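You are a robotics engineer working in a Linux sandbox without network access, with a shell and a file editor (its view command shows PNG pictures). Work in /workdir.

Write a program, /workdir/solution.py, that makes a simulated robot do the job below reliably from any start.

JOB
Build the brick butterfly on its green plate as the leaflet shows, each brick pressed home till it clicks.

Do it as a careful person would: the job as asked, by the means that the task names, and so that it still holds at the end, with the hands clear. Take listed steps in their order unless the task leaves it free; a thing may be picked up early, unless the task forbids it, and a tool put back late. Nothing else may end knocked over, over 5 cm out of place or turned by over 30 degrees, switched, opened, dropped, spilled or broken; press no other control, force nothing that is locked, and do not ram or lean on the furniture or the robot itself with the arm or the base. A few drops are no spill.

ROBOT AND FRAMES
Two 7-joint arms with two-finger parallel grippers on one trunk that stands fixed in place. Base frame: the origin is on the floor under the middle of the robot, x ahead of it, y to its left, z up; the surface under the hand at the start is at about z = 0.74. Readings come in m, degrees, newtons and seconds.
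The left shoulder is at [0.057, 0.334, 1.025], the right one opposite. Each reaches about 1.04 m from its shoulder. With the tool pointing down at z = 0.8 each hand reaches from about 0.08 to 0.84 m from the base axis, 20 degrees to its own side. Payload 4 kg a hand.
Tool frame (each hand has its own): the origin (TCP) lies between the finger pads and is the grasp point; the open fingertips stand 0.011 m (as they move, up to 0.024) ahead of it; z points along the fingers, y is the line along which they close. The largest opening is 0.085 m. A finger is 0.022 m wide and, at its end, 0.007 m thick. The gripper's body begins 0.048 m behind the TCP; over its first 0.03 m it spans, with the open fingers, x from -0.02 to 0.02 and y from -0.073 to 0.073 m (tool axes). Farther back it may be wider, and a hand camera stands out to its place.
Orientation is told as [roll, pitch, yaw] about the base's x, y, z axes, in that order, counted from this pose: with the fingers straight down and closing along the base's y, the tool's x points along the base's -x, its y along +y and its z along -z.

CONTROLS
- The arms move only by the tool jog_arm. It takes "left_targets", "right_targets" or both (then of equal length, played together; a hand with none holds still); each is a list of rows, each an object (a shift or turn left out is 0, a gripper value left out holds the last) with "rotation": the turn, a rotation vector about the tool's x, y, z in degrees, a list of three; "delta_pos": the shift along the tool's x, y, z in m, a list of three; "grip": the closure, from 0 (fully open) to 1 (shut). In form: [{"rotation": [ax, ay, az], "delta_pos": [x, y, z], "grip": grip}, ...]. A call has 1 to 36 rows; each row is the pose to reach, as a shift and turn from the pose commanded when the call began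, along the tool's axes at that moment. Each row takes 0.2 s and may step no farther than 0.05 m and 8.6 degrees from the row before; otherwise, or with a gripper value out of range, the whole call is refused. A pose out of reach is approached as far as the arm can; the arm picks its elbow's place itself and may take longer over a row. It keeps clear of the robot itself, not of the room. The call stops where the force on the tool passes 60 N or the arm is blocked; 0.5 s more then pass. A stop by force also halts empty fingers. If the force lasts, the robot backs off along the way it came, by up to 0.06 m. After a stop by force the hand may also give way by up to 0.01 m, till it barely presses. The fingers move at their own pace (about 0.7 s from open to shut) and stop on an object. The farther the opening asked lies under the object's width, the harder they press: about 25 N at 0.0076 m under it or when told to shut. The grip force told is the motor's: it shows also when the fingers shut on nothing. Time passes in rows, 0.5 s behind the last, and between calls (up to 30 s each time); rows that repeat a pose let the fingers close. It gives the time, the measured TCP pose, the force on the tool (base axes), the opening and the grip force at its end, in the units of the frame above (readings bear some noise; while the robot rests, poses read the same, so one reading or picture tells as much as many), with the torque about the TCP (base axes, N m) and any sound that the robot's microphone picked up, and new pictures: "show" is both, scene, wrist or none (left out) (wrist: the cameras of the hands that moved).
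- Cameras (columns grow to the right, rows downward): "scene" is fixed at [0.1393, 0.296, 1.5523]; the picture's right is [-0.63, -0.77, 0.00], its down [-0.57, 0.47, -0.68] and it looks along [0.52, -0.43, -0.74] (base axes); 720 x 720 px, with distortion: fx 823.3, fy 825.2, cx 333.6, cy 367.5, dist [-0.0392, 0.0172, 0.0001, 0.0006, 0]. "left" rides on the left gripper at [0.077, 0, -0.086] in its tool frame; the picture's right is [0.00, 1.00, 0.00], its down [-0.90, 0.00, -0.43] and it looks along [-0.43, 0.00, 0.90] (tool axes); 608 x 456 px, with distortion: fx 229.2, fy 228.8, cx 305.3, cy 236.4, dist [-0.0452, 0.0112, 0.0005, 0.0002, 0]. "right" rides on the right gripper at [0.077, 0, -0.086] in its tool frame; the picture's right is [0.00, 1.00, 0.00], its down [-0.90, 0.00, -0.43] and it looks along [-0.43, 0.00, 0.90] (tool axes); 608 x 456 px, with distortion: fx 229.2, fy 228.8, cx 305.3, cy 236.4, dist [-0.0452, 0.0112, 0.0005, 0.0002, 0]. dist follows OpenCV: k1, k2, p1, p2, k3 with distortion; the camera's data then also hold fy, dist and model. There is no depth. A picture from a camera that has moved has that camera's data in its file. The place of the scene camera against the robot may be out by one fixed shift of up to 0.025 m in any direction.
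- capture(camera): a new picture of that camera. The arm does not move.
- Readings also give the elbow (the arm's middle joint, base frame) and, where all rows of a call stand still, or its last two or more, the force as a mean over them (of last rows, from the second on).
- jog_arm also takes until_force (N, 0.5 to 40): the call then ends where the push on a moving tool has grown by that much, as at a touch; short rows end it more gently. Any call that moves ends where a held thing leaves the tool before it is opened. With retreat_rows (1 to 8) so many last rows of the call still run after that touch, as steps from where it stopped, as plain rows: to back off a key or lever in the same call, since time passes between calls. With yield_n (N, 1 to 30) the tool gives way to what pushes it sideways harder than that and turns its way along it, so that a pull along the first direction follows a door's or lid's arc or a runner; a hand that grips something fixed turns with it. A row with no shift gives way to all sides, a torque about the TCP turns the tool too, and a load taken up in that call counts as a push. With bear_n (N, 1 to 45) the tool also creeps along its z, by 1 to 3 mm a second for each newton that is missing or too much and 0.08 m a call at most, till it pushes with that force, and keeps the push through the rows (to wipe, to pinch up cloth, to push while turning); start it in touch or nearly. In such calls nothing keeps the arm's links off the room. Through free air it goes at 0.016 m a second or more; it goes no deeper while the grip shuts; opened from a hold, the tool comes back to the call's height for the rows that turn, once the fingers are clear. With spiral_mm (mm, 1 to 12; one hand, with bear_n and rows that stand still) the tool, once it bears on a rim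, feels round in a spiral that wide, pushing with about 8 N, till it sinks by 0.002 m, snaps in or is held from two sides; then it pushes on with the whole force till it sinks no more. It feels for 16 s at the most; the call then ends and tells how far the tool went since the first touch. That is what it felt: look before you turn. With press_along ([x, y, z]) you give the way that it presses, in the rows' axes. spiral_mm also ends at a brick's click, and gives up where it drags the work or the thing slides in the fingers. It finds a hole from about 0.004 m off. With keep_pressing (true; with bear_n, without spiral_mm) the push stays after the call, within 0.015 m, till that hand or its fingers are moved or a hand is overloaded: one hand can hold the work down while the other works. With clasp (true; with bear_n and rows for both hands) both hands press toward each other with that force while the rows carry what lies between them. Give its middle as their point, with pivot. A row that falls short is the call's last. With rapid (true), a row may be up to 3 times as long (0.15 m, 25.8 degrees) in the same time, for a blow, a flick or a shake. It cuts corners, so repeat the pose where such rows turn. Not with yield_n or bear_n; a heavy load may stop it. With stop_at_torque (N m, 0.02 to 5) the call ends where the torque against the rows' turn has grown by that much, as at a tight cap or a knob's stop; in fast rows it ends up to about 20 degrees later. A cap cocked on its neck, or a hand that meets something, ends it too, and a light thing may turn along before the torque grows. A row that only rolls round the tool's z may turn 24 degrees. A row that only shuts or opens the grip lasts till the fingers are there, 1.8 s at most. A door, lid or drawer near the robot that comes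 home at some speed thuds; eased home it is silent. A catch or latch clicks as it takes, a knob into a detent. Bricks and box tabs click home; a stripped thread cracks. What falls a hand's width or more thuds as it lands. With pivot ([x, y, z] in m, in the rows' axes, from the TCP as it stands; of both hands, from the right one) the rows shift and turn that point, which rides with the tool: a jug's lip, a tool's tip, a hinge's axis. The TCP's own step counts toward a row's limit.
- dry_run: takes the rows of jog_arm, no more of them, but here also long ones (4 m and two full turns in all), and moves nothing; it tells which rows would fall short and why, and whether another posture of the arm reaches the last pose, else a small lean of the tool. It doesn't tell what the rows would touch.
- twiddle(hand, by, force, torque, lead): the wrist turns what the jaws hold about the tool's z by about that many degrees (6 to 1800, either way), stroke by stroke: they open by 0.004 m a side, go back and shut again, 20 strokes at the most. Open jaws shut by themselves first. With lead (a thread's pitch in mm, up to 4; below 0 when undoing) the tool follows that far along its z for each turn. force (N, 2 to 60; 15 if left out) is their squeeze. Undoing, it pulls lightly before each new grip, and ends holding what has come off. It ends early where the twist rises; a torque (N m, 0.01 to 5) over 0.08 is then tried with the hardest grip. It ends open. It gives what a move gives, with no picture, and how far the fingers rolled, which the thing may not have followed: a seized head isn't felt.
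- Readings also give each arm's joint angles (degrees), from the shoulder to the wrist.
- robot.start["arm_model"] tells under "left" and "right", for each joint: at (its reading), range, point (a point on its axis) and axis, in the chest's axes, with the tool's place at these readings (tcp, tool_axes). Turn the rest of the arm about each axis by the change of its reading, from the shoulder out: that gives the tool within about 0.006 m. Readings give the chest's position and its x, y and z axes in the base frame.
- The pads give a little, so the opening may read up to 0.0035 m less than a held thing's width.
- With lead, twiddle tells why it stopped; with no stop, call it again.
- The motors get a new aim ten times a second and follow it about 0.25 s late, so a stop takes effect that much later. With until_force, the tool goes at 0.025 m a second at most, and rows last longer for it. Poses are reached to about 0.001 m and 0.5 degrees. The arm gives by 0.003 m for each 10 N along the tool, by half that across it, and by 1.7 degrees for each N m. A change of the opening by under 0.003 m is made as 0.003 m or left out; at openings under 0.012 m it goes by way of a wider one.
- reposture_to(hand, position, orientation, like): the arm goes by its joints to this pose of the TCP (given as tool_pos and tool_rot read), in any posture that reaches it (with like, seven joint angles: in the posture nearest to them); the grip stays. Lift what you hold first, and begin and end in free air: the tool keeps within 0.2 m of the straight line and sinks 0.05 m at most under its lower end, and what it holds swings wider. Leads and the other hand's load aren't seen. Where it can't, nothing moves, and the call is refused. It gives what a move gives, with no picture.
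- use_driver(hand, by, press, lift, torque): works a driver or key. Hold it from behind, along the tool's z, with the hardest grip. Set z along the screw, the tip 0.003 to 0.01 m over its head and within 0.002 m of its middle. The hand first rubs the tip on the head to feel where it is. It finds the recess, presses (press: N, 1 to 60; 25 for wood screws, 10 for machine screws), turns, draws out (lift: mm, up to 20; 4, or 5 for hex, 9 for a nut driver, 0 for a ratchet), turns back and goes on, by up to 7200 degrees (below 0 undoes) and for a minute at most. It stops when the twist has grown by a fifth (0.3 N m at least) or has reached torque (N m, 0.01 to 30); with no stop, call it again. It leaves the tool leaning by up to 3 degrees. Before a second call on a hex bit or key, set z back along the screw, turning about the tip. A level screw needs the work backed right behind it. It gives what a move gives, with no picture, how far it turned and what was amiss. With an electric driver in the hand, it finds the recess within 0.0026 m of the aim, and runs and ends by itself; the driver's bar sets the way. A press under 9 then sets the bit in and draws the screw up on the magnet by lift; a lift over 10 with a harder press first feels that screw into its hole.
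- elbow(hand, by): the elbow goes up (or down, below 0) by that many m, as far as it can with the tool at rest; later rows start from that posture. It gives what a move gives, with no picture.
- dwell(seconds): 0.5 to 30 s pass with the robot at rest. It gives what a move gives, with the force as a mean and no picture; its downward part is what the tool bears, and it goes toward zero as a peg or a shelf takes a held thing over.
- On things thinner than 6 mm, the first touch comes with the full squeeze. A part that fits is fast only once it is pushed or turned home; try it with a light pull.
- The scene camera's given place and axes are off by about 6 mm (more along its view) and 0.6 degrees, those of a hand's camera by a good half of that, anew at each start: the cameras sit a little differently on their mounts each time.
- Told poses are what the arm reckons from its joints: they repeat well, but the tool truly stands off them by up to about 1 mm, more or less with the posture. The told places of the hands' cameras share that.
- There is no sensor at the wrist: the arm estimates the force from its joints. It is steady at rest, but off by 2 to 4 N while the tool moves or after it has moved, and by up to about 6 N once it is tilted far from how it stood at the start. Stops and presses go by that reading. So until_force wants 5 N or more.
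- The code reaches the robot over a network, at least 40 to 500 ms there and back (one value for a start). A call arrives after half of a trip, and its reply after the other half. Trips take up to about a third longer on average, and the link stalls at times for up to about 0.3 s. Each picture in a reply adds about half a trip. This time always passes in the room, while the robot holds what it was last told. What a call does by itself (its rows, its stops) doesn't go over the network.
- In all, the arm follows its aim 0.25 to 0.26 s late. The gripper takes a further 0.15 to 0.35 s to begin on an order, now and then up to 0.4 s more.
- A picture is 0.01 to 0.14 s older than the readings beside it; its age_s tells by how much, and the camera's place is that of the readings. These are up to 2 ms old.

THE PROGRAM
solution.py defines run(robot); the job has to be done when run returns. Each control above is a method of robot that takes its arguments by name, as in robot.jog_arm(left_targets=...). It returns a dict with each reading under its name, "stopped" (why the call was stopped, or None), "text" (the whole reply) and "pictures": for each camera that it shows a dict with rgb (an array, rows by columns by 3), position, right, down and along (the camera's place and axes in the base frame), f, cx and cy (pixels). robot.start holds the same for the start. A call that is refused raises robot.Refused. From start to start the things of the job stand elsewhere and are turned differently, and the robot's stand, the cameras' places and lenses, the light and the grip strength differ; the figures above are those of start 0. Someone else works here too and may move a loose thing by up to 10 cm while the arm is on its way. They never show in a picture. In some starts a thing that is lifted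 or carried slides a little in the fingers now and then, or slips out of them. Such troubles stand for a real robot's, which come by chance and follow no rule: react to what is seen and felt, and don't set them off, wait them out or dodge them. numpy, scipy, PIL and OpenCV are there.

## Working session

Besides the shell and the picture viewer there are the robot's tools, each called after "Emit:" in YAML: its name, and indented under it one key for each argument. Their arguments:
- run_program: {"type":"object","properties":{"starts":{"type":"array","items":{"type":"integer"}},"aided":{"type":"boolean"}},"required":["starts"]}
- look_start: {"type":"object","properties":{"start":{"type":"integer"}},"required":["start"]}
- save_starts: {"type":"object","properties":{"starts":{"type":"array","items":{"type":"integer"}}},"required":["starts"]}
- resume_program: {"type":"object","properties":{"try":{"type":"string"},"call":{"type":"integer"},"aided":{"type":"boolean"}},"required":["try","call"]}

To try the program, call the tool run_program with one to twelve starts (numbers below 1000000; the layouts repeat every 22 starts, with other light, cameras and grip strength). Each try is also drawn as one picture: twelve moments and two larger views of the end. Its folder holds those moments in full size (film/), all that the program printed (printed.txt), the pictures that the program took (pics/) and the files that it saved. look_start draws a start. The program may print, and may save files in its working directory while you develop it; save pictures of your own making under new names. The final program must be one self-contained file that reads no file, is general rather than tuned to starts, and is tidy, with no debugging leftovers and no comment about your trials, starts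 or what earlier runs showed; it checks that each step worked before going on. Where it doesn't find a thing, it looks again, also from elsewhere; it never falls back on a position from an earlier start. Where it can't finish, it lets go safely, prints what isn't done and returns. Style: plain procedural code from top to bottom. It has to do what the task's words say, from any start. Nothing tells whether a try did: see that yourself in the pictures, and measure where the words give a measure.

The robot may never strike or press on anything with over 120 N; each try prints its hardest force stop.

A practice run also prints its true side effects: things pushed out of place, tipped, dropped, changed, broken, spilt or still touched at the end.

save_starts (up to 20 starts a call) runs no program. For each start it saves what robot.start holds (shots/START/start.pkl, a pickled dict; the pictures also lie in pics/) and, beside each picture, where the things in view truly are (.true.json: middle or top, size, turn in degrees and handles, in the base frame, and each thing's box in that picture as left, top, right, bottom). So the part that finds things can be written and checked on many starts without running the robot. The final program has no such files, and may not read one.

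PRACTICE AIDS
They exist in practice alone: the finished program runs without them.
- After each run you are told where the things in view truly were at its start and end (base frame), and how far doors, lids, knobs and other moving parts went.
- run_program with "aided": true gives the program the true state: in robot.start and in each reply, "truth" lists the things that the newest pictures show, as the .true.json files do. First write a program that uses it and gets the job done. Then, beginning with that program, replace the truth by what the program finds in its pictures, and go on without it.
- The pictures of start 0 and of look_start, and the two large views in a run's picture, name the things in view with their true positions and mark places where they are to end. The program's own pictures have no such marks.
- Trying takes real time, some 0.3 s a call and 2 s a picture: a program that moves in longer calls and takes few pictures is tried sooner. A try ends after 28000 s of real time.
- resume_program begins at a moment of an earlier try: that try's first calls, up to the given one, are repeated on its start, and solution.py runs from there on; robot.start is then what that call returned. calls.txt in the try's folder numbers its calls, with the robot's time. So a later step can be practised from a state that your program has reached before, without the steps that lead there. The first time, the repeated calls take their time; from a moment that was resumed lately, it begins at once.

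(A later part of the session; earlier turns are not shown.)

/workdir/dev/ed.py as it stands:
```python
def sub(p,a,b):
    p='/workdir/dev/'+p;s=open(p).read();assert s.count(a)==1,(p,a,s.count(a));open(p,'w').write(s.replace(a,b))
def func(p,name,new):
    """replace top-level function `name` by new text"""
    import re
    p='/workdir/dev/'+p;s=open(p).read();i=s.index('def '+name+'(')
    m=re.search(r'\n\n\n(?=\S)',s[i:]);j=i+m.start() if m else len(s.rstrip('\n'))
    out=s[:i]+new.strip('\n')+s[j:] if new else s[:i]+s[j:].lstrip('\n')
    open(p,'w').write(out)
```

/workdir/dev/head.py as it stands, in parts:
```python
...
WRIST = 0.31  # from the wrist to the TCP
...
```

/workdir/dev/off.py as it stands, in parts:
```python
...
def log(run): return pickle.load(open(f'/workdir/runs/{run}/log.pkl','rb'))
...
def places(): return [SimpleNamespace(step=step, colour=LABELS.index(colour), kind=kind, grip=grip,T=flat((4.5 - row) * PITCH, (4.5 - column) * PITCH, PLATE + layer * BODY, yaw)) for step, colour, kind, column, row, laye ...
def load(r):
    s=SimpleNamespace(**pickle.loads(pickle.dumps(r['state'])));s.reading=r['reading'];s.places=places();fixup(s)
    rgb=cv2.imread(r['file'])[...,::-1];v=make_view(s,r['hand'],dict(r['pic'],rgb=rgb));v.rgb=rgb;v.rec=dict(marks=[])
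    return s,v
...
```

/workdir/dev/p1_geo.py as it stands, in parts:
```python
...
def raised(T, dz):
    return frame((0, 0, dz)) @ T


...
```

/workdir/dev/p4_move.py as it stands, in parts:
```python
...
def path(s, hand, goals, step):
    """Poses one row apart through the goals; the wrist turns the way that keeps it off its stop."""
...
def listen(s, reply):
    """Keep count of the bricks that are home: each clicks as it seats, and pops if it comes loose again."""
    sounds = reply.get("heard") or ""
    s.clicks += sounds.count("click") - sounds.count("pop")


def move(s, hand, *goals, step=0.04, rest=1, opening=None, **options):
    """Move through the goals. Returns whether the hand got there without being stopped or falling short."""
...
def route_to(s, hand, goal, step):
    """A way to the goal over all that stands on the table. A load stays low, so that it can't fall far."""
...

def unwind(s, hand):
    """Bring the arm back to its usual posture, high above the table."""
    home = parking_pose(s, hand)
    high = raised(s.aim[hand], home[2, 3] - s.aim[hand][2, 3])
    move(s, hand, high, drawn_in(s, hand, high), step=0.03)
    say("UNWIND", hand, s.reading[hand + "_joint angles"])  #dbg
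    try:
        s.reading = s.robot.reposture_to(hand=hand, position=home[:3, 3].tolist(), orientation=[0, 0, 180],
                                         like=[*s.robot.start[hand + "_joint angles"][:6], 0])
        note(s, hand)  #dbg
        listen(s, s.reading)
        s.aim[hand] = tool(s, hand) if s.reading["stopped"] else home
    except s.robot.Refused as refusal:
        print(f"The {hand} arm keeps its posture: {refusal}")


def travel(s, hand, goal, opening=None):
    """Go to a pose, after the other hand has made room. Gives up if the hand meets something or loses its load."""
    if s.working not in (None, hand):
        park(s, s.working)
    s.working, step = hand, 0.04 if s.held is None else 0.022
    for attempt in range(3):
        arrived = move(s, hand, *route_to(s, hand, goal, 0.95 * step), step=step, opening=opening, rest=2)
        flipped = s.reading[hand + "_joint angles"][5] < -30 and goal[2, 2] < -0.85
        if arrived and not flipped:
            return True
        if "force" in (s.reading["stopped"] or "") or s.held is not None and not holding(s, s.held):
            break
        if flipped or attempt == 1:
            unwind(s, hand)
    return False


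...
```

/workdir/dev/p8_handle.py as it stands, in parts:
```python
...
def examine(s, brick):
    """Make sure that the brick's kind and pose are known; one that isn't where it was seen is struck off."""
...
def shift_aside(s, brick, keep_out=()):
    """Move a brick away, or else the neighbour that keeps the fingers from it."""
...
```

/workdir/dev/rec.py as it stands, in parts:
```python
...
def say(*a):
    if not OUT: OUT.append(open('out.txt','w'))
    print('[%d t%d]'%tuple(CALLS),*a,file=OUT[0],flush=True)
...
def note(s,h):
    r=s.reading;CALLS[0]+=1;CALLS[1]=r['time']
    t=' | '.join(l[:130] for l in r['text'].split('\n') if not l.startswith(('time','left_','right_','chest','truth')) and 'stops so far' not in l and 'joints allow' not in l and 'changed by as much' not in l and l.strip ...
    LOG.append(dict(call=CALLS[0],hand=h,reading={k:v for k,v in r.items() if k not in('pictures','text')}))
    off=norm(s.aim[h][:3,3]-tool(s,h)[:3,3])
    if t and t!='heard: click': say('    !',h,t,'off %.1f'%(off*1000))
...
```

View /workdir/runs/037_start120/film.png

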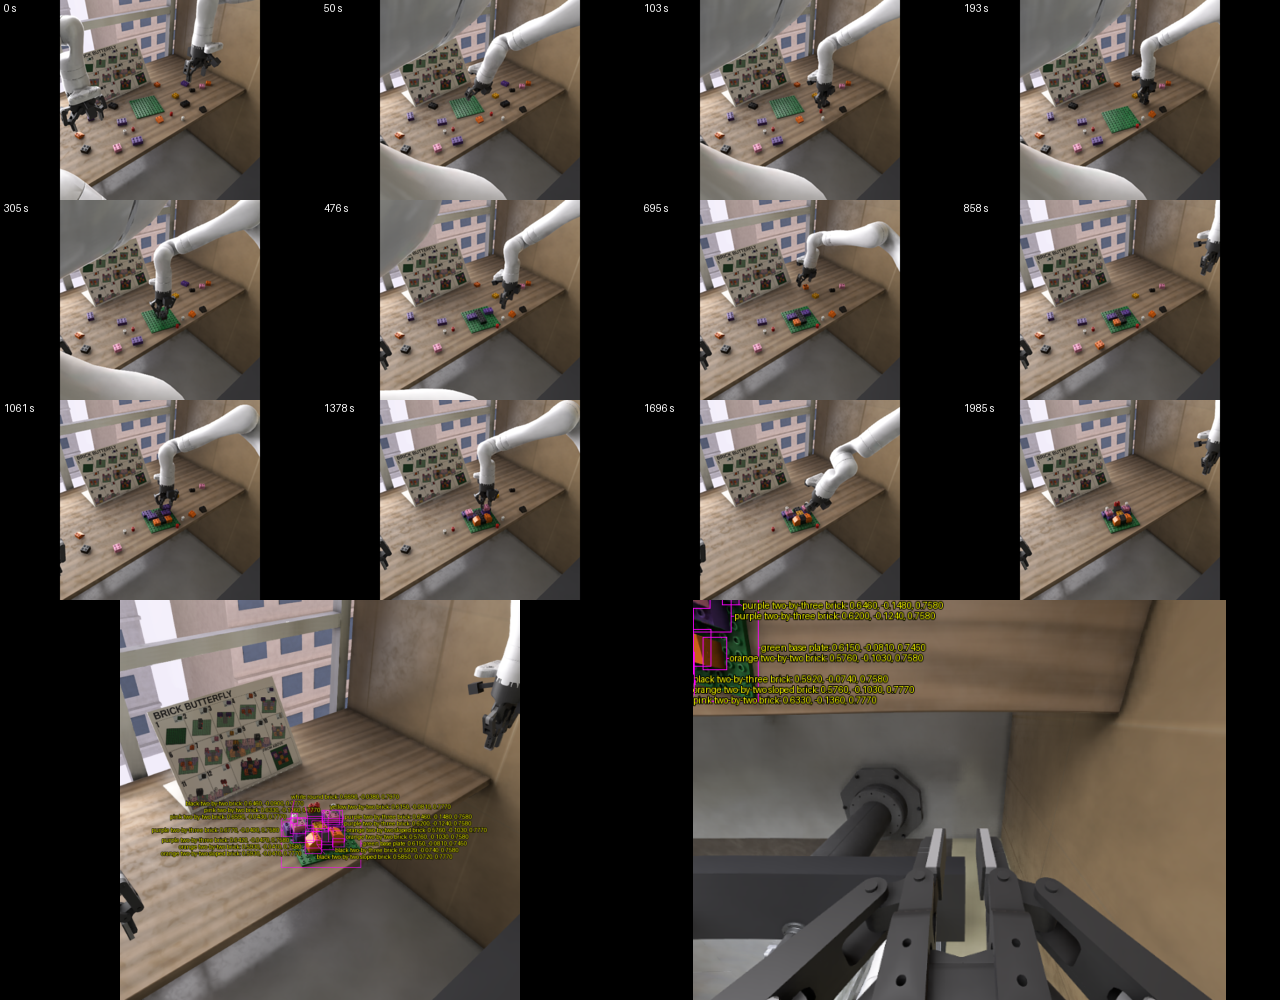

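```bash
cd /workdir/dev && grep -h -m2 "leant" ../runs/022_start10/out.txt | cut -c1-200; cat > z3.py <<'E'
from off import *
import re,os
rows=[]
for d in sorted(glob.glob('/workdir/runs/0[23]*')):
    run=d.split('/')[-1]
    if int(run[:3])<22 or not os.path.exists(d+'/log.pkl') or not os.path.exists(d+'/out.txt'): continue
    w=re.findall(r'wall (-[\d.]+)',open(d+'/out.txt').read())
    wall=float(w[0]) if w else np.nan
    for r in log(run):
        if 'pic' in r or r['hand'] is None: continue
        q=r['reading'];h=r['hand']
        rows.append((run,r['call'],h,wall,*q[h+'_tool_pos'],*q[h+'_tool_rot'],*q[h+'_elbow'],*q[h+'_joint angles']))
pickle.dump(rows,open('/workdir/dev/elbows.pkl','wb'));print(len(rows))
R=[r for r in rows if r[2]=='right']
import collections
by=collections.defaultdict(list)
for r in R: by[r[0]].append(r)
o=[]
for run,rs in by.items():
    m=min(rs,key=lambda r:r[11]);o.append((m[11],run,m))
for y,run,m in sorted(o)[:22]: print(run,m[1],'wall %.2f'%m[3],'tool',np.round(m[4:7],2),np.round(m[7:10]),'el',np.round(m[10:13],2),np.round(m[13:]))
print(np.percentile([x[0] for x in o],[5,25,50,75]))
print(sorted({round(r[3],2) for r in R if r[3]==r[3]}))
E
python z3.py
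```

```text
[604 t1348]     ! right the right upper arm leant on something, up to 41 N | hardest press of base, trunk or arm so far: 32 N | stops so far: 1 | stopped in row 9 (right hand): the arm was blocked; th
[605 t1350]     ! right the right upper arm leant on something, up to 51 N | hardest press of base, trunk or arm so far: 35 N | stops so far: 2 | stopped in row 5 (right hand): the arm was blocked; th
47130
037_start115 410 wall -0.80 tool [ 0.52 -0.49  0.76] [  -0.   60. -151.] el [ 0.05 -0.75  1.07] [-91.  84. -58. 118.  17.   1.  84.]
023_start26 431 wall nan tool [ 0.56 -0.52  0.81] [   0.   65. -145.] el [ 0.02 -0.74  0.93] [-93. 104. -87. 105.  65.  34.  45.]
029_start88 495 wall -0.80 tool [ 0.61 -0.45  0.81] [  -0.   66. -138.] el [ 0.1  -0.74  0.93] [-83. 105. -88. 101.  63.  34.  46.]
037_start105 646 wall -0.86 tool [ 0.6  -0.43  0.84] [  -0.   61. -118.] el [ 0.17 -0.73  0.96] [-73. 100. -95.  84.  48.  59.  65.]
025_start78 240 wall nan tool [ 0.67 -0.63  0.77] [   0.   35. -163.] el [ 0.21 -0.71  1.14] [-67.  75. -62.  80.  56.  32.  20.]
037_start100 190 wall -0.91 tool [ 0.67 -0.63  0.77] [  -0.   35. -164.] el [ 0.21 -0.71  1.14] [-67.  74. -61.  81.  54.  32.  22.]
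035_start100 190 wall -0.91 tool [ 0.67 -0.63  0.77] [   0.   35. -164.] el [ 0.21 -0.71  1.15] [-67.  74. -61.  81.  55.  32.  21.]
036_start122 204 wall -0.89 tool [ 0.66 -0.62  0.77] [  -0.   35. -163.] el [ 0.2  -0.7   1.15] [-68.  74. -61.  82.  55.  31.  21.]
022_start1 450 wall nan tool [ 0.71 -0.49  0.85] [ -0.  55. 175.] el [ 0.25 -0.7   0.99] [-61.  95. -94. 110. -39. -64. 118.]
022_start5 716 wall nan tool [ 0.66 -0.58  0.82] [  0.  25. 142.] el [ 0.29 -0.67  1.12] [-54.  78. -85.  88. -78. -78. 106.]
023_start14 733 wall nan tool [ 0.65 -0.41  0.77] [   0.   65. -108.] el [ 0.31 -0.67  1.09] [-53.  82. -43.  65. -20.  64. 120.]
022_start7 572 wall nan tool [ 0.42 -0.45  1.  ] [  0.   0. 180.] el [ 0.19 -0.66  1.25] [ -66.   58. -108.  100. -125. -100.  138.]
022_start10 606 wall nan tool [ 0.52 -0.42  0.95] [  -1.    6. -173.] el [ 0.28 -0.65  1.17] [ -53.   70. -107.   94. -109. -100.  140.]
025_start86 722 wall nan tool [ 0.5  -0.55  0.96] [ -0.  20. 180.] el [ 0.1  -0.65  1.29] [-81.  51. -89. 103.  59.  62. -21.]
025_start71 592 wall nan tool [ 0.62 -0.6   0.77] [  0.   0. -75.] el [ 0.31 -0.65  1.13] [-50.  76. -70.  64.  68.  79.  96.]
036_start115 519 wall -0.80 tool [ 0.62 -0.6   0.77] [ -0.  -0. -75.] el [ 0.31 -0.65  1.14] [-50.  75. -69.  64.  68.  79.  96.]
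029_start93 529 wall -0.79 tool [ 0.62 -0.6   0.77] [  0.   0. -75.] el [ 0.31 -0.65  1.14] [-50.  75. -69.  64.  67.  78.  96.]
024_start44 414 wall nan tool [ 0.56 -0.58  0.82] [   0.    0. -113.] el [ 0.26 -0.65  1.21] [-56.  64. -65.  79.  58.  73.  55.]
037_start120 391 wall -0.70 tool [ 0.54 -0.4   0.89] [   2.   48. -144.] el [ 0.13 -0.64  1.3 ] [-76.  50. -62. 123. -12.   5.  82.]
023_start0 431 wall nan tool [ 0.56 -0.58  0.82] [   0.    0. -113.] el [ 0.27 -0.64  1.23] [-55.  62. -61.  79.  55.  70.  56.]
037_start107 666 wall -0.70 tool [ 0.66 -0.33  0.8 ] [  0.  65. -99.] el [ 0.34 -0.63  1.09] [-46.  81. -47.  64. -16.  65. 116.]
035_start108 246 wall -0.85 tool [ 0.59 -0.75  0.77] [  0.  15. 160.] el [ 0.27 -0.63  1.24] [-54.  60. -29.  69.  30.  43.   2.]
[-0.71 -0.61 -0.56 -0.51]
[-0.91, -0.89, -0.86, -0.85, -0.84, -0.81, -0.8, -0.79, -0.7, -0.69]
```

```bash
cd /workdir/dev && cat > z4.py <<'E'
import pickle,numpy as np,collections
np.set_printoptions(precision=2,suppress=True,linewidth=170)
rows=pickle.load(open('/workdir/dev/elbows.pkl','rb'))
walls={}
for r in rows:
    if r[3]==r[3]: walls.setdefault(int(r[0].split('start')[1])%22,set()).add(round(r[3],2))
print({k:min(v) for k,v in sorted(walls.items())})
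by=collections.defaultdict(list)
for r in rows:
    if r[2]=='right': by[r[0]].append(r)
o=[]
for run,rs in by.items():
    w=max(walls[int(run.split('start')[1])%22]);m=min(rs,key=lambda r:r[11]);o.append((m[11]-w,run,w,m))
for y,run,w,m in sorted(o)[:24]: print('%.3f'%y,run,m[1],'wall %.2f'%w,'tool',np.round(m[4:7],2),np.round(m[7:10]),'el',np.round(m[10:13],2),np.round(m[13:]))
print(len(o),np.percentile([x[0] for x in o],[10,25,50,75]))
L=[r for r in rows if r[2]=='left'];print('left elbow max y',max(r[11] for r in L))
E
python z4.py; grep -n "WRIST\|REACH" head.py p1*.py | head
```

```text
{0: -0.8, 1: -0.8, 2: -0.81, 3: -0.81, 4: -0.85, 5: -0.8, 6: -0.86, 7: -0.8, 8: -0.7, 9: -0.8, 10: -0.7, 11: -0.81, 12: -0.91, 13: -0.79, 14: -0.8, 15: -0.8, 16: -0.85, 17: -0.86, 18: -0.8, 19: -0.7, 20: -0.85, 21: -0.7}
0.037 022_start10 606 wall -0.69 tool [ 0.52 -0.42  0.95] [  -1.    6. -173.] el [ 0.28 -0.65  1.17] [ -53.   70. -107.   94. -109. -100.  140.]
0.042 037_start115 410 wall -0.79 tool [ 0.52 -0.49  0.76] [  -0.   60. -151.] el [ 0.05 -0.75  1.07] [-91.  84. -58. 118.  17.   1.  84.]
0.046 037_start120 391 wall -0.69 tool [ 0.54 -0.4   0.89] [   2.   48. -144.] el [ 0.13 -0.64  1.3 ] [-76.  50. -62. 123. -12.   5.  82.]
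0.063 029_start88 495 wall -0.80 tool [ 0.61 -0.45  0.81] [  -0.   66. -138.] el [ 0.1  -0.74  0.93] [-83. 105. -88. 101.  63.  34.  46.]
0.067 037_start107 666 wall -0.70 tool [ 0.66 -0.33  0.8 ] [  0.  65. -99.] el [ 0.34 -0.63  1.09] [-46.  81. -47.  64. -16.  65. 116.]
0.097 022_start1 450 wall -0.80 tool [ 0.71 -0.49  0.85] [ -0.  55. 175.] el [ 0.25 -0.7   0.99] [-61.  95. -94. 110. -39. -64. 118.]
0.110 029_start96 619 wall -0.69 tool [ 0.68 -0.49  0.96] [   0.   30. -180.] el [ 0.24 -0.58  1.31] [-53.  47. -64.  87.  55.  45. -23.]
0.111 023_start26 431 wall -0.85 tool [ 0.56 -0.52  0.81] [   0.   65. -145.] el [ 0.02 -0.74  0.93] [-93. 104. -87. 105.  65.  34.  45.]
0.116 022_start8 286 wall -0.69 tool [ 0.69 -0.61  0.77] [  0.   0. -70.] el [ 0.38 -0.57  1.15] [-36.  74. -46.  40.  45.  77. 118.]
0.120 022_start5 716 wall -0.79 tool [ 0.66 -0.58  0.82] [  0.  25. 142.] el [ 0.29 -0.67  1.12] [-54.  78. -85.  88. -78. -78. 106.]
0.129 037_start105 646 wall -0.86 tool [ 0.6  -0.43  0.84] [  -0.   61. -118.] el [ 0.17 -0.73  0.96] [-73. 100. -95.  84.  48.  59.  65.]
0.132 036_start118 307 wall -0.69 tool [ 0.69 -0.61  0.77] [  0.  -0. -70.] el [ 0.39 -0.56  1.16] [-34.  72. -36.  41.  35.  74. 120.]
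0.134 023_start14 733 wall -0.80 tool [ 0.65 -0.41  0.77] [   0.   65. -108.] el [ 0.31 -0.67  1.09] [-53.  82. -43.  65. -20.  64. 120.]
0.140 025_start71 592 wall -0.79 tool [ 0.62 -0.6   0.77] [  0.   0. -75.] el [ 0.31 -0.65  1.13] [-50.  76. -70.  64.  68.  79.  96.]
0.140 022_start7 572 wall -0.80 tool [ 0.42 -0.45  1.  ] [  0.   0. 180.] el [ 0.19 -0.66  1.25] [ -66.   58. -108.  100. -125. -100.  138.]
0.141 036_start115 519 wall -0.79 tool [ 0.62 -0.6   0.77] [ -0.  -0. -75.] el [ 0.31 -0.65  1.14] [-50.  75. -69.  64.  68.  79.  96.]
0.142 029_start93 529 wall -0.79 tool [ 0.62 -0.6   0.77] [  0.   0. -75.] el [ 0.31 -0.65  1.14] [-50.  75. -69.  64.  67.  78.  96.]
0.142 035_start109 398 wall -0.70 tool [ 0.67 -0.63  0.77] [ -0.   0. -67.] el [ 0.38 -0.56  1.17] [-34.  70. -29.  41.  29.  73. 128.]
0.143 029_start21 350 wall -0.70 tool [ 0.67 -0.63  0.77] [ -0.   0. -66.] el [ 0.38 -0.56  1.17] [-34.  70. -28.  41.  28.  73. 129.]
0.150 025_start74 693 wall -0.69 tool [ 0.68 -0.55  0.96] [   0.   30. -180.] el [ 0.23 -0.54  1.34] [-49.  41. -42.  82.  26.  38.   5.]
0.153 024_start44 414 wall -0.80 tool [ 0.56 -0.58  0.82] [   0.    0. -113.] el [ 0.26 -0.65  1.21] [-56.  64. -65.  79.  58.  73.  55.]
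0.159 026_start21 572 wall -0.70 tool [ 0.67 -0.63  0.77] [   0.   -0. -158.] el [ 0.39 -0.54  1.18] [-32.  68. -18.  43.  18.  70.  41.]
0.162 023_start30 340 wall -0.69 tool [ 0.69 -0.63  0.82] [ -0.  -0. -70.] el [ 0.4  -0.53  1.18] [-29.  69. -18.  31.  18.  81. 129.]
0.163 023_start0 431 wall -0.80 tool [ 0.56 -0.58  0.82] [   0.    0. -113.] el [ 0.27 -0.64  1.23] [-55.  62. -61.  79.  55.  70.  56.]
95 [0.12 0.16 0.24 0.28]
left elbow max y 0.5269
head.py:66:REACH = 0.70  # from the shoulder to the wrist
head.py:67:WRIST = 0.31  # from the wrist to the TCP
```

```bash
cd /workdir && cp -r dev dev_bak_037 2>/dev/null; rm -f dev_bak_037/elbows.pkl
cd dev; sed -n 55,75p head.py; cat rec.py; cat b_rig.py; ls b_*.py; cat build.py
```

```text
SEARCH = [(0, 0), (0, 0), (-0.7, 0), (0.7, 0), (0, 0), (0, 0.6), (0, -0.6),
          (-1, 0.5), (1, -0.5), (-1, -0.5), (1, 0.5)]

# Rounds of the search for a fallen brick's pose: guesses kept, variations tried of each, and leeway in cells.
NARROWING = [(400, 16, 9), (300, 16, 7), (200, 16, 7), (120, 20, 5), (80, 24, 5),
             (50, 30, 3), (30, 30, 3), (20, 40, 3), (8, 1, 3)]

# Robot and room.
TABLE = 0.74  # the table's height till it has been touched
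FULL_OPENING = 0.085
FINGER_HALF_WIDTH = 0.011
REACH = 0.70  # from the shoulder to the wrist
WRIST = 0.31  # from the wrist to the TCP
CAMERA = np.array([0.077, 0, -0.086])  # in the tool frame
GIVE = 0.00063  # how far the arm gives for each newton of a downward push

# Pixel labels, the colour balance that makes wood look alike in any light, and the cell sizes of rectified pictures.
LABELS = ["hidden", "wood", "grey", "edge", "black", "white", "green", "purple", "pink", "red", "orange", "yellow"]
HIDDEN, WOOD, GREY, EDGE, BLACK, WHITE, GREEN, PURPLE, PINK, RED, ORANGE, YELLOW = range(len(LABELS))
WOOD_TINT = np.array([0.15, 0, -0.19])
CELL, FINE = 0.002, 0.0006
import pickle
np.set_printoptions(precision=2, suppress=True, linewidth=400)
OUT=[];LOG=[];CALLS=[0,0]
def say(*a):
    if not OUT: OUT.append(open('out.txt','w'))
    print('[%d t%d]'%tuple(CALLS),*a,file=OUT[0],flush=True)
def show(T): return np.r_[T[:3,3]*1000,Rotation.from_matrix(T[:3,:3]).as_euler('xyz',degrees=True)]
def note(s,h):
    r=s.reading;CALLS[0]+=1;CALLS[1]=r['time']
    t=' | '.join(l[:130] for l in r['text'].split('\n') if not l.startswith(('time','left_','right_','chest','truth')) and 'stops so far' not in l and 'joints allow' not in l and 'changed by as much' not in l and l.strip())
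    LOG.append(dict(call=CALLS[0],hand=h,reading={k:v for k,v in r.items() if k not in('pictures','text')}))
    off=norm(s.aim[h][:3,3]-tool(s,h)[:3,3])
    if t and t!='heard: click': say('    !',h,t,'off %.1f'%(off*1000))
def keep(s,h,view,picture,reply):
    if "heard" in reply["text"]: say("    ! look heard",reply.get("heard"))
    r=s.reading;CALLS[0]+=1;CALLS[1]=r['time']
    view.rec=dict(call=CALLS[0],hand=h,reading={k:v for k,v in r.items() if k not in('pictures','text')},pic={k:v for k,v in picture.items() if k!='rgb'},marks=[],truth=reply.get('truth'),
        state=pickle.loads(pickle.dumps({k:v for k,v in vars(s).items() if k not in('robot','reading','places','dbg_labels','sheet')})))
    if hasattr(s,'sheet') and not any('sheet' in r for r in LOG): view.rec['sheet']=s.sheet
    LOG.append(view.rec)
def mark(view,model,T):
    if hasattr(view,'rec') and len(model[0]): view.rec['marks'].append(project(view,apply(T,model[0])).astype(np.float32))
def save(): pickle.dump(LOG,open('log.pkl','wb'))
def truth_now(s,h,only=''):
    r=s.robot.capture(camera=h);CALLS[0]+=1;LOG.append(dict(call=CALLS[0],hand=h,reading=LOG[-1]['reading'],pic={},marks=[]))
    t=r['truth'];t=t['things'] if isinstance(t,dict) else t
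    say('truth',*['%s %s z%d %s t%s;'%(k['name'].replace('two-by-','').replace(' brick',''),(apply(inv(s.plate),np.array(k['centre']))[:2]*1000).round(),k['centre'][2]*1000,k['foot_top_z'],k['tilt']) for k in t if only in k['name'] and k['centre'][2]>.77])
# practice rig: now and then lets a carried brick fall, to exercise the recovery
real_travel=travel
RIG=SimpleNamespace(rng=None,done=set())
def travel(s,hand,goal,opening=None):
    if s.held is not None and not s.held.brick.tipped:
        if RIG.rng is None:
            RIG.rng=np.random.default_rng(int(s.shoulder['left'][2]*1e6+s.front*1e4+s.span[0]*1e5)%100000+SEED)
            RIG.when=set(RIG.rng.choice(20,NDROP,replace=False))
        n=len(s.built)
        if n in RIG.when and n not in RIG.done and norm(goal[:2,3]-s.plate[:2,3])<.1:
            RIG.done.add(n);r=route_to(s,hand,goal,.021)
            d=np.array([norm(T[:2,3]-s.plate[:2,3]) for T in r]);near=np.nonzero(d<.125)[0]
            k=RIG.rng.choice(near) if RIG.rng.random()<.55 else RIG.rng.integers(1,len(r))
            k=max(k,1);move(s,hand,*r[:k],step=.022,rest=0)
            if holding(s,s.held) and s.held.brick.kind!='round' and d[k]>.125:
                T=raised(s.aim[hand],.02);T=hand_pose(*T[:3,3],easy_heading(s,hand,T[:3,3],45),45);move(s,hand,T,step=.022)
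            say('RIG DROP',n,'d %.0f'%(d[k]*1000),show(s.aim[hand]))
            move(s,hand,frame(r[k][:3,3]-r[k-1][:3,3])@s.aim[hand],step=.004,opening=s.held.width+.012);set_fingers(s,hand,0)
            return False
    return real_travel(s,hand,goal,opening)
SEED,NDROP=7,3
b_data.py
b_left.py
b_lost.py
b_rig.py
b_x.py
"""build.py [final] | build.py resume RUN CALL BODY.py [NOW]  (state of the last capture at or before CALL; NOW = call whose readings hold)"""
import glob,sys,os,pickle,base64,zlib
os.chdir('/workdir/dev')
final='final' in sys.argv
parts=['head.py']+([] if final else ['rec.py'])+sorted(glob.glob('p[0-9]_*.py'))
src='\n\n\n'.join(open(p).read().strip('\n') for p in parts)+'\n'
if final: src=''.join(l for l in src.splitlines(True) if not l.rstrip().endswith('#dbg'))
if 'with' in sys.argv: src+='\n\n'+open(sys.argv[sys.argv.index('with')+1]).read()
if 'resume' in sys.argv:
    run,call,body=sys.argv[2],int(sys.argv[3]),open(sys.argv[4]).read()
    L=pickle.load(open(f'/workdir/runs/{run}/log.pkl','rb'))
    rec=[r for r in L if 'pic' in r and r['call']<=call][-1];now=[r for r in L if r['call']<=call][-1]
    sheet=next((r['sheet'] for r in L if 'sheet' in r),None)
    blob=base64.b64encode(zlib.compress(pickle.dumps((rec['state'],now['reading'],sheet,rec['call']==call))))
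    src+=f'''
def run(robot):
    import base64,zlib
    state,reading,sheet,exact=pickle.loads(zlib.decompress(base64.b64decode({blob!r})))
    s=SimpleNamespace(**state);s.robot=robot;s.reading=reading;CALLS[0]={call}
    s.sheet=sheet if sheet is not None else np.array([[1.0,0.0]])
    s.places=[SimpleNamespace(step=step, colour=LABELS.index(colour), kind=kind, grip=grip,T=flat((4.5 - row) * PITCH, (4.5 - column) * PITCH, PLATE + layer * BODY, yaw)) for step, colour, kind, column, row, layer, yaw, grip in LEAFLET]
    if not exact: s.aim={{h:tool(s,h) for h in s.aim}}
    try: body(s)
    except Stuck as e: print('stuck',e)
    finally: save()
'''+body
open('/workdir/solution.py','w').write(src);compile(src,'solution.py','exec');print(len(src.splitlines()),'lines')
```

```bash
cd /workdir/dev && python - <<'E'
import pickle,numpy as np
rows=pickle.load(open('/workdir/dev/elbows.pkl','rb'))
print('first survey min elbow y',min(r[11] for r in rows if r[2]=='right' and r[1]<27))
from ed import *
sub('head.py','WRIST = 0.31  # from the wrist to the TCP\n','UPPER_ARM, FOREARM = 0.42, 0.315\nWRIST = 0.31  # from the wrist to the TCP\n')
sub('p4_move.py','def unwind(s, hand):','''def elbow_room(s, hand, T):
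    """How far the elbow keeps from the wall with the hand at T, if it swings out as far as it can."""
    line = T[:3, 3] - WRIST * T[:3, 2] - s.shoulder[hand]
    along = (line @ line + UPPER_ARM ** 2 - FOREARM ** 2) / (2 * norm(line))
    swing = np.sqrt(max(0, UPPER_ARM ** 2 - along ** 2))
    return s.shoulder[hand][1] + (along * line[1] - swing * norm(line[::2])) / norm(line) - s.wall


def follow(s, hand, route, **options):
    """Move along a route. Where the elbow could swing out to the wall, go a little at a time and keep it raised."""
    while route:
        if s.reading[hand + "_elbow"][1] - s.wall < 0.17:
            say("ELBOW", s.reading[hand + "_elbow"], s.reading[hand + "_joint angles"])  #dbg
            s.reading = s.robot.elbow(hand=hand, by=0.1)
            note(s, hand)  #dbg
            listen(s, s.reading)
            say("   ->", s.reading[hand + "_elbow"], s.reading[hand + "_joint angles"])  #dbg
        clear = next((k for k, T in enumerate(route) if elbow_room(s, hand, T) < ELBOW_ROOM), len(route))
        count = max(clear, 2, int((s.reading[hand + "_elbow"][1] - s.wall - ELBOW_ROOM) / 0.04))
        if not move(s, hand, *route[:count], **options):
            return False
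        route = route[count:]
    return True


def unwind(s, hand):''')
sub('p4_move.py','arrived = move(s, hand, *route_to(s, hand, goal, 0.95 * step), step=step, opening=opening, rest=2)','arrived = follow(s, hand, route_to(s, hand, goal, 0.95 * step), step=step, opening=opening, rest=2)')
sub('head.py','CAMERA = np.array','ELBOW_ROOM = 0.08  # the least distance of the elbow joint from the wall\nCAMERA = np.array')
E
cat b_x.py; cat b_lost.py; sed -n '/^def obstacles/,/^def doubts/p' p*.py | head -60; grep -n "capture" ../runs/037_start120/calls.txt | sed -n '100,130p' | tr '\n' ';'
```

```text
first survey min elbow y -0.51
def body(s):
    place=s.places[len(s.built)];held=s.held
    z=tool(s,'right')[2,3]-.006
    print('sink',sink(s,'right',z,step=.002))
    print(lift_off(s,place,held))
    print(finish(s,place,held,3),s.clicks)
def body(s):
    for k,v in dict(lost=None,doubts=[]).items():
        if not hasattr(s,k): setattr(s,k,v)
    for b in s.loose+([s.held.brick] if s.held else []):
        b.top=s.table+BODY+STUD_HEIGHT;b.tipped=False
    s.built=s.places[:len(s.built)]
    note_loss(s)
    add_brick(s,s.places[len(s.built)])
    print('built',len(s.built),s.clicks)
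def obstacles(s, without=None):
    """Points on top of all that stands on the table, and along the limits of the room that is known to be free."""
    sheet, ends = s.sheet[::7], (max(s.span[0] - 0.1, s.wall), s.span[1] + 0.1)
    tops = [(sheet + (height * np.tan(np.radians(30)), 0), height + 0.01) for height in (0, 0.03, 0.06, 0.1, 0.15)]
    tops += [(np.c_[np.arange(0.3, 1, 0.005), np.full(140, y)], 0.35) for y in ends]
    limits = [np.c_[points, np.full(len(points), s.table + height)] for points, height in tops]
    return np.vstack([standing(s, without), *limits])


def clearance(s, points, G, opening):
    """The gap between the points and all that the hand sweeps on its way straight down to G."""
    solids = hand_solids(G, opening)
    near = points[norm(points[:, :2] - G[:2, 3], axis=1) < 0.25 + 0.15 * norm(G[:2, 2])]
    gap = min(0.01, np.vstack(solids[2:])[:, 2].min() - s.table)
    for solid in solids:
        planes = ConvexHull(np.vstack([solid, solid + (0, 0, 0.4)])).equations
        gap = min(gap, (near @ planes[:, :3].T + planes[:, 3]).max(1).min(initial=1))
    return gap


def look_around(s, hand, point, height):
    """Pictures of a point from four sides, as far as the arm reaches, with the camera at least so high above it."""
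    views, points, base = [], obstacles(s), flat(*point, bearing(s, hand, point))
    for x, y in ((0.45, 0), (0, 0.5), (-0.5, 0), (0, -0.5)):
        poses = (base @ hand_pose((x - back) * z, y * z, z, 0, lean) @ frame(-CAMERA)
                 for back in (0, 0.25, 0.5) for z in height + np.array([0, 0.025, 0.05, 0.08])
                 for lean in (0, 15, 25, 35, 45) if -5 < lean + np.degrees(np.arctan(x - back)) < 40)
        pose = next((T for T in poses if reachable(s, hand, T) and clearance(s, points, T, FULL_OPENING) > 0.009), None)
        if pose is not None and travel(s, hand, pose, opening=FULL_OPENING):
            views.append(look(s, hand))
    return views


def unexplained(s, view, colour):
    """For each pixel, how much it speaks for a brick of that colour that isn't part of the model."""
    worth = colour_worth(view, colour)
    alike = covered_by(s, view, [place for place in s.built if place.colour == colour], 2)
    worth[covered_by(s, view, s.built, 2) & (view.labels != colour)] *= 0.25
    worth[alike & (worth > 0)] = 0
    return worth


def doubts(s, at):
376:376 777.8 s capture;378:378 781.0 s capture;380:380 784.1 s capture;412:412 863.7 s capture;414:414 866.9 s capture;416:416 870.5 s capture;418:418 873.7 s capture;421:421 880.4 s capture;423:423 883.6 s capture;425:425 886.9 s capture;427:427 890.2 s capture;429:429 893.6 s capture;431:431 896.9 s capture;433:433 900.3 s capture;435:435 905.4 s capture;437:437 910.0 s capture;439:439 913.8 s capture;445:445 925.5 s capture;448:448 929.2 s capture;457:457 944.5 s capture;459:459 949.0 s capture;469:469 971.4 s capture;475:475 982.9 s capture;478:478 986.7 s capture;487:487 1001.9 s capture;490:490 1011.2 s capture;504:504 1044.7 s capture;510:510 1057.1 s capture;513:513 1060.8 s capture;524:524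 1079.3 s capture;526:526 1083.6 s capture;
```

```bash
cd /workdir/dev && cat > b_x.py <<'E'
def body(s):
    s.built=s.places[:len(s.built)]
    brick=min(s.loose,key=lambda b:norm(b.at-(.636,-.334)))
    s.doubts=[]
    shift_aside(s,brick)
    examine(s,brick)
    print('tipped',brick.tipped,'min margin',min(r['reading']['right_elbow'][1] for r in LOG)-s.wall)
E
python build.py resume 037_start120 380 b_x.py
```

```text
1863 lines
```

Emit:
resume_program:
  try: "037_start120"
  call: 380

```text
start 120: the program ran to its end; ended at 850 s after 38 calls; force stops 0; side effects: none; picture: runs/038_start120/film.png
truly, at the start (base frame, m): green base plate middle [0.743, -0.084, 0.745], turned -106.0 degrees; black two-by-three brick middle [0.855, 0.069, 0.752], turned 24.0 degrees; black two-by-three brick middle [0.619, -0.271, 0.752], turned -95.0 degrees; purple two-by-three brick middle [0.556, 0.101, 0.752], turned 71.0 degrees; purple two-by-three brick middle [0.847, 0.208, 0.752], turned -15.0 degrees; orange two-by-two brick middle [0.68, -0.552, 0.752], turned -142.0 degrees; orange two-by-two brick middle [0.877, -0.269, 0.752], turned 0.0 degrees; purple two-by-three brick middle [0.774, -0.425, 0.752], turned 11.0 degrees; purple two-by-three brick middle [0.709, 0.094, 0.752], turned 68.0 degrees; orange two-by-two sloped brick middle [0.605, -0.072, 0.752], turned 175.0 degrees; orange two-by-two sloped brick middle [0.756, 0.302, 0.752], turned -71.0 degrees; pink two-by-two brick middle [0.682, -0.49, 0.752], turned -45.0 degrees; pink two-by-two brick middle [0.575, 0.194, 0.752], turned 80.0 degrees; black two-by-two sloped brick middle [0.522, -0.316, 0.752], turned 169.0 degrees; yellow two-by-two brick middle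 [0.711, -0.281, 0.752], turned -87.0 degrees; black two-by-two brick middle [0.655, 0.311, 0.752], turned 126.0 degrees
truly, at the end (base frame, m): green base plate middle [0.614, -0.082, 0.745], turned -105.0 degrees; black two-by-three brick middle [0.591, -0.076, 0.758], turned -15.0 degrees; black two-by-three brick middle [0.637, -0.088, 0.758], turned 165.0 degrees; purple two-by-three brick middle [0.64, -0.048, 0.758], turned 75.0 degrees; purple two-by-three brick middle [0.847, 0.208, 0.752], turned -15.0 degrees; orange two-by-two brick middle [0.592, -0.043, 0.758], turned -105.0 degrees; orange two-by-two brick middle [0.572, -0.383, 0.752], turned -138.0 degrees; purple two-by-three brick middle [0.619, -0.125, 0.758], turned 75.0 degrees; purple two-by-three brick middle [0.709, 0.094, 0.752], turned 68.0 degrees; orange two-by-two sloped brick middle [0.531, -0.239, 0.752], turned -169.0 degrees; orange two-by-two sloped brick middle [0.756, 0.302, 0.752], turned -71.0 degrees; pink two-by-two brick middle [0.682, -0.49, 0.752], turned -45.0 degrees; pink two-by-two brick middle [0.575, 0.194, 0.752], turned 80.0 degrees; black two-by-two sloped brick middle [0.522, -0.316, 0.752], turned 169.0 degrees; yellow two-by-two brick middle [0.711, -0.281, 0.752], turned -87.0 degrees; black two-by-two brick middle [0.655, 0.311, 0.752], turned 126.0 degrees
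tipped False min margin 0.05599999999999972
```

```bash
cd /workdir && cut -c1-220 runs/038_start120/out.txt; cat > dev/tj.py <<'E'
from off import *
for r in log(sys.argv[1]):
    if int(sys.argv[2])<=r['call']<=int(sys.argv[3]) and 'pic' not in r and r['hand']=='right':
        q=r['reading'];print(r['call'],'t%.0f'%q['time'],(np.array(q['right_tool_pos'])*1000).round(),np.round(q['right_tool_rot']),'q',np.round(q['right_joint angles']),'el',np.round(q['right_elbow'],2),(q['stopped'] or '')[20:60])
E
cd dev; python tj.py 038_start120 385 420
```

```text
[383 t787]   identify orange | slope [ 630.5 -334.9  739.5   27. ] sc 4.5 cov 10.1 sh 0.33 st [2 5] | slope [ 635.8 -334.   739.2 -148.1] sc 4.4 cov 8.7 sh 0.31 st [5 4]
[393 t801]   study orange ['2x2'] [ 636.23 -333.87  764.82] 4
[393 t801]   make out orange | 2x2 [ 637. -332.  756.] up [ 0.59  0.8  -0.  ] sc 38.9 sh 0.74 | 2x2 [ 637. -332.  756.] up [ 0.59  0.8  -0.  ] sc 38.8 sh 0.73
[393 t801] ferry orange 2x2 [ 0.64 -0.33] TIPPED ('right', '-30', '0.048 0.91')
[397 t814]   pick right [ 640.45 -327.32  768.89  180.     30.     53.5 ] short -0.6 width 0.0316 of 0.0317 34.7
[400 t821] ELBOW [0.2671, -0.5849, 1.288] [-49.6, 51.9, -48.0, 105.1, 24.5, 21.8, 43.7]
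[401 t824]     ! right right hand out of reach, approached as far as the arm can: row 1 off 0.4
[401 t824]    -> [0.3041, -0.4599, 1.342] [-26.9, 41.3, -10.6, 106.0, -46.9, 27.8, 106.5]
[402 t826]     ! right the right upper arm leant on something, up to 71 N | hardest press of base, trunk or arm so far: 58 N | stopped in row 5 (right hand): the arm was blocked (upper arm on something outside); the comm
[403 t826]     ! right the right upper arm leant on something, up to 39 N | hardest press of base, trunk or arm so far: 58 N | stopped in row 1 (right hand): the arm was blocked (upper arm on something outside); the comm
[403 t826] ELBOW [0.2221, -0.6429, 1.255] [-61.4, 57.5, -45.3, 114.7, -55.0, 11.7, 134.8]
[404 t828]     ! right right hand out of reach, approached as far as the arm can: row 1 | the right upper arm leant on something, up to 7 N | hardest press of base, trunk or arm so far: 58 N off 0.4
[404 t828]    -> [0.288, -0.537, 1.312] [-41.2, 47.2, -13.8, 115.5, -84.2, 35.8, 155.9]
[405 t830]     ! right hardest press of base, trunk or arm so far: 58 N off 0.6
[405 t830] ELBOW [0.286, -0.535, 1.3139] [-41.2, 46.8, -13.8, 115.5, -83.7, 35.9, 155.1]
[406 t831]     ! right right hand out of reach, approached as far as the arm can: row 1 | hardest press of base, trunk or arm so far: 58 N off 0.7
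[406 t831]    -> [0.3139, -0.489, 1.3199] [-31.0, 45.5, 0.8, 115.9, -88.0, 45.8, 156.2]
[407 t833]     ! right hardest press of base, trunk or arm so far: 58 N off 1.3
[407 t833] ELBOW [0.3129, -0.552, 1.2767] [-40.4, 53.3, -1.9, 117.9, -93.6, 57.6, 169.7]
[408 t834]     ! right right hand out of reach, approached as far as the arm can: row 1 | hardest press of base, trunk or arm so far: 58 N off 0.8
[408 t834]    -> [0.3129, -0.552, 1.2767] [-40.4, 53.2, -1.9, 117.9, -93.6, 57.6, 169.7]
[409 t835]     ! right hardest press of base, trunk or arm so far: 58 N off 1.3
[410 t837]     ! right hardest press of base, trunk or arm so far: 58 N off 5.9
[410 t837]   put down [ 561.19 -391.73  760.77  180.    -60.06   41.74] lean 60 short -0.2
[411 t838]     ! right hardest press of base, trunk or arm so far: 58 N off 0.1
[412 t840]     ! right hardest press of base, trunk or arm so far: 58 N off 0.0
[413 t842]     ! right hardest press of base, trunk or arm so far: 58 N off 0.4
[414 t843]     ! right hardest press of base, trunk or arm so far: 58 N off 0.5
[415 t844]     ! right hardest press of base, trunk or arm so far: 58 N off 0.3
[416 t847]     ! right hardest press of base, trunk or arm so far: 58 N off 0.6
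[417 t849]     ! right hardest press of base, trunk or arm so far: 58 N off 0.6
[418 t849]   identify orange | 2x2 [ 572.4 -382.6  739.7   42.3] sc 9.5 cov 13.4 sh 0.97 st [23 24 24 22] | slope [ 572.4 -382.6  739.8  -47.8] sc 7.3 cov 13.0 sh 0.96 st [24 22]
386 t793 [ 559. -267.  813.] [  -0.    0. -180.] q [ -6.  43. -21.  92.  19.  48. -23.] el [ 0.35 -0.36  1.33] 
388 t796 [ 536. -334.  827.] [ -0.  25. 180.] q [ -2.  30.  -2. 125.  35.   1. -34.] el [ 0.27 -0.34  1.39] 
389 t798 [ 535. -334.  789.] [  0.  25. 180.] q [  4.  36.   7. 126.  33.  -8. -34.] el [ 0.3  -0.32  1.37] 
391 t801 [ 559. -402.  827.] [  -0.    0. -180.] q [-22.  42. -22.  92.  19.  50.  -7.] el [ 0.32 -0.44  1.34] 
392 t802 [ 559. -401.  814.] [  -0.    0. -180.] q [-21.  44. -21.  92.  19.  48.  -8.] el [ 0.33 -0.44  1.33] 
394 t808 [ 579. -383.  821.] [   0.   -8. -167.] q [-17.  49. -23.  79.  22.  64.   2.] el [ 0.36 -0.43  1.3 ] 
395 t811 [ 640. -327.  803.] [  -0.  -30. -126.] q [  5.  70. -20.  42.  36.  96.  33.] el [ 0.45 -0.3   1.17] 
396 t813 [ 640. -328.  768.] [  -0.  -30. -126.] q [  5.  72. -19.  43.  37.  93.  32.] el [ 0.46 -0.3   1.16] 
397 t815 [ 640. -328.  768.] [  -0.  -30. -126.] q [  5.  72. -19.  43.  37.  93.  32.] el [ 0.46 -0.3   1.16] 
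398 t816 [ 640. -327.  783.] [  -0.  -30. -126.] q [  5.  71. -19.  42.  36.  94.  32.] el [ 0.46 -0.3   1.16] 
399 t820 [ 607. -354.  814.] [   0.    7. -131.] q [-26.  49. -36.  88.  28.  48.  32.] el [ 0.34 -0.48  1.3 ] 
400 t821 [ 588. -370.  813.] [   0.   30. -134.] q [-50.  52. -48. 105.  24.  22.  44.] el [ 0.27 -0.58  1.29] 
401 t825 [ 588. -370.  813.] [   0.   30. -134.] q [-27.  41. -11. 106. -47.  28. 106.] el [ 0.3  -0.46  1.34] 
402 t826 [ 572. -382.  813.] [   3.   48. -134.] q [-62.  58. -46. 115. -55.  12. 136.] el [ 0.22 -0.64  1.25] ght hand): the arm was blocked (upper ar
403 t827 [ 570. -384.  810.] [   2.   47. -134.] q [-61.  58. -45. 115. -55.  12. 135.] el [ 0.22 -0.64  1.25] ght hand): the arm was blocked (upper ar
404 t829 [ 570. -384.  810.] [   2.   48. -134.] q [-41.  47. -14. 116. -84.  36. 156.] el [ 0.29 -0.54  1.31] 
405 t830 [ 570. -384.  813.] [   2.   48. -134.] q [-41.  47. -14. 116. -84.  36. 155.] el [ 0.29 -0.54  1.31] 
406 t832 [ 569. -384.  813.] [   2.   47. -134.] q [-31.  46.   1. 116. -88.  46. 156.] el [ 0.31 -0.49  1.32] 
407 t833 [ 560. -393.  812.] [  -0.   60. -139.] q [-40.  53.  -2. 118. -94.  58. 170.] el [ 0.31 -0.55  1.28] 
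408 t834 [ 560. -392.  812.] [  -0.   60. -139.] q [-40.  53.  -2. 118. -94.  58. 170.] el [ 0.31 -0.55  1.28] 
409 t835 [ 560. -392.  791.] [  -0.   60. -139.] q [-40.  56.  -2. 117. -95.  58. 173.] el [ 0.32 -0.56  1.26] 
410 t838 [ 561. -393.  761.] [  -0.   60. -138.] q [ -32.   61.    9.  116. -100.   68.  175.] el [ 0.37 -0.53  1.22] ght hand): the force on the tool changed
411 t839 [ 561. -393.  761.] [  -0.   60. -138.] q [ -32.   61.    9.  116. -100.   68.  175.] el [ 0.37 -0.53  1.22] 
412 t840 [ 561. -393.  761.] [  -0.   60. -138.] q [ -32.   61.    9.  116. -100.   68.  175.] el [ 0.37 -0.53  1.22] 
413 t842 [ 562. -393.  800.] [  -0.   60. -138.] q [-32.  55.  10. 118. -97.  67. 170.] el [ 0.35 -0.52  1.26] 
414 t843 [ 562. -393.  817.] [  -0.   60. -138.] q [-32.  53.  10. 118. -96.  67. 168.] el [ 0.34 -0.51  1.28] 
415 t845 [ 559. -391.  817.] [  -0.   48. -148.] q [ -22.   44.   12.  125. -105.   52.  162.] el [ 0.33 -0.45  1.33] 
416 t847 [ 555. -387.  817.] [   0.   24. -166.] q [ -2.  34.  16. 119. -73.  20.  95.] el [ 0.3  -0.34  1.37] 
417 t850 [ 550. -382.  817.] [  0.   0. 175.] q [ 24.  48.  51.  96. -44.  57.  37.] el [ 0.35 -0.21  1.3 ] 
```

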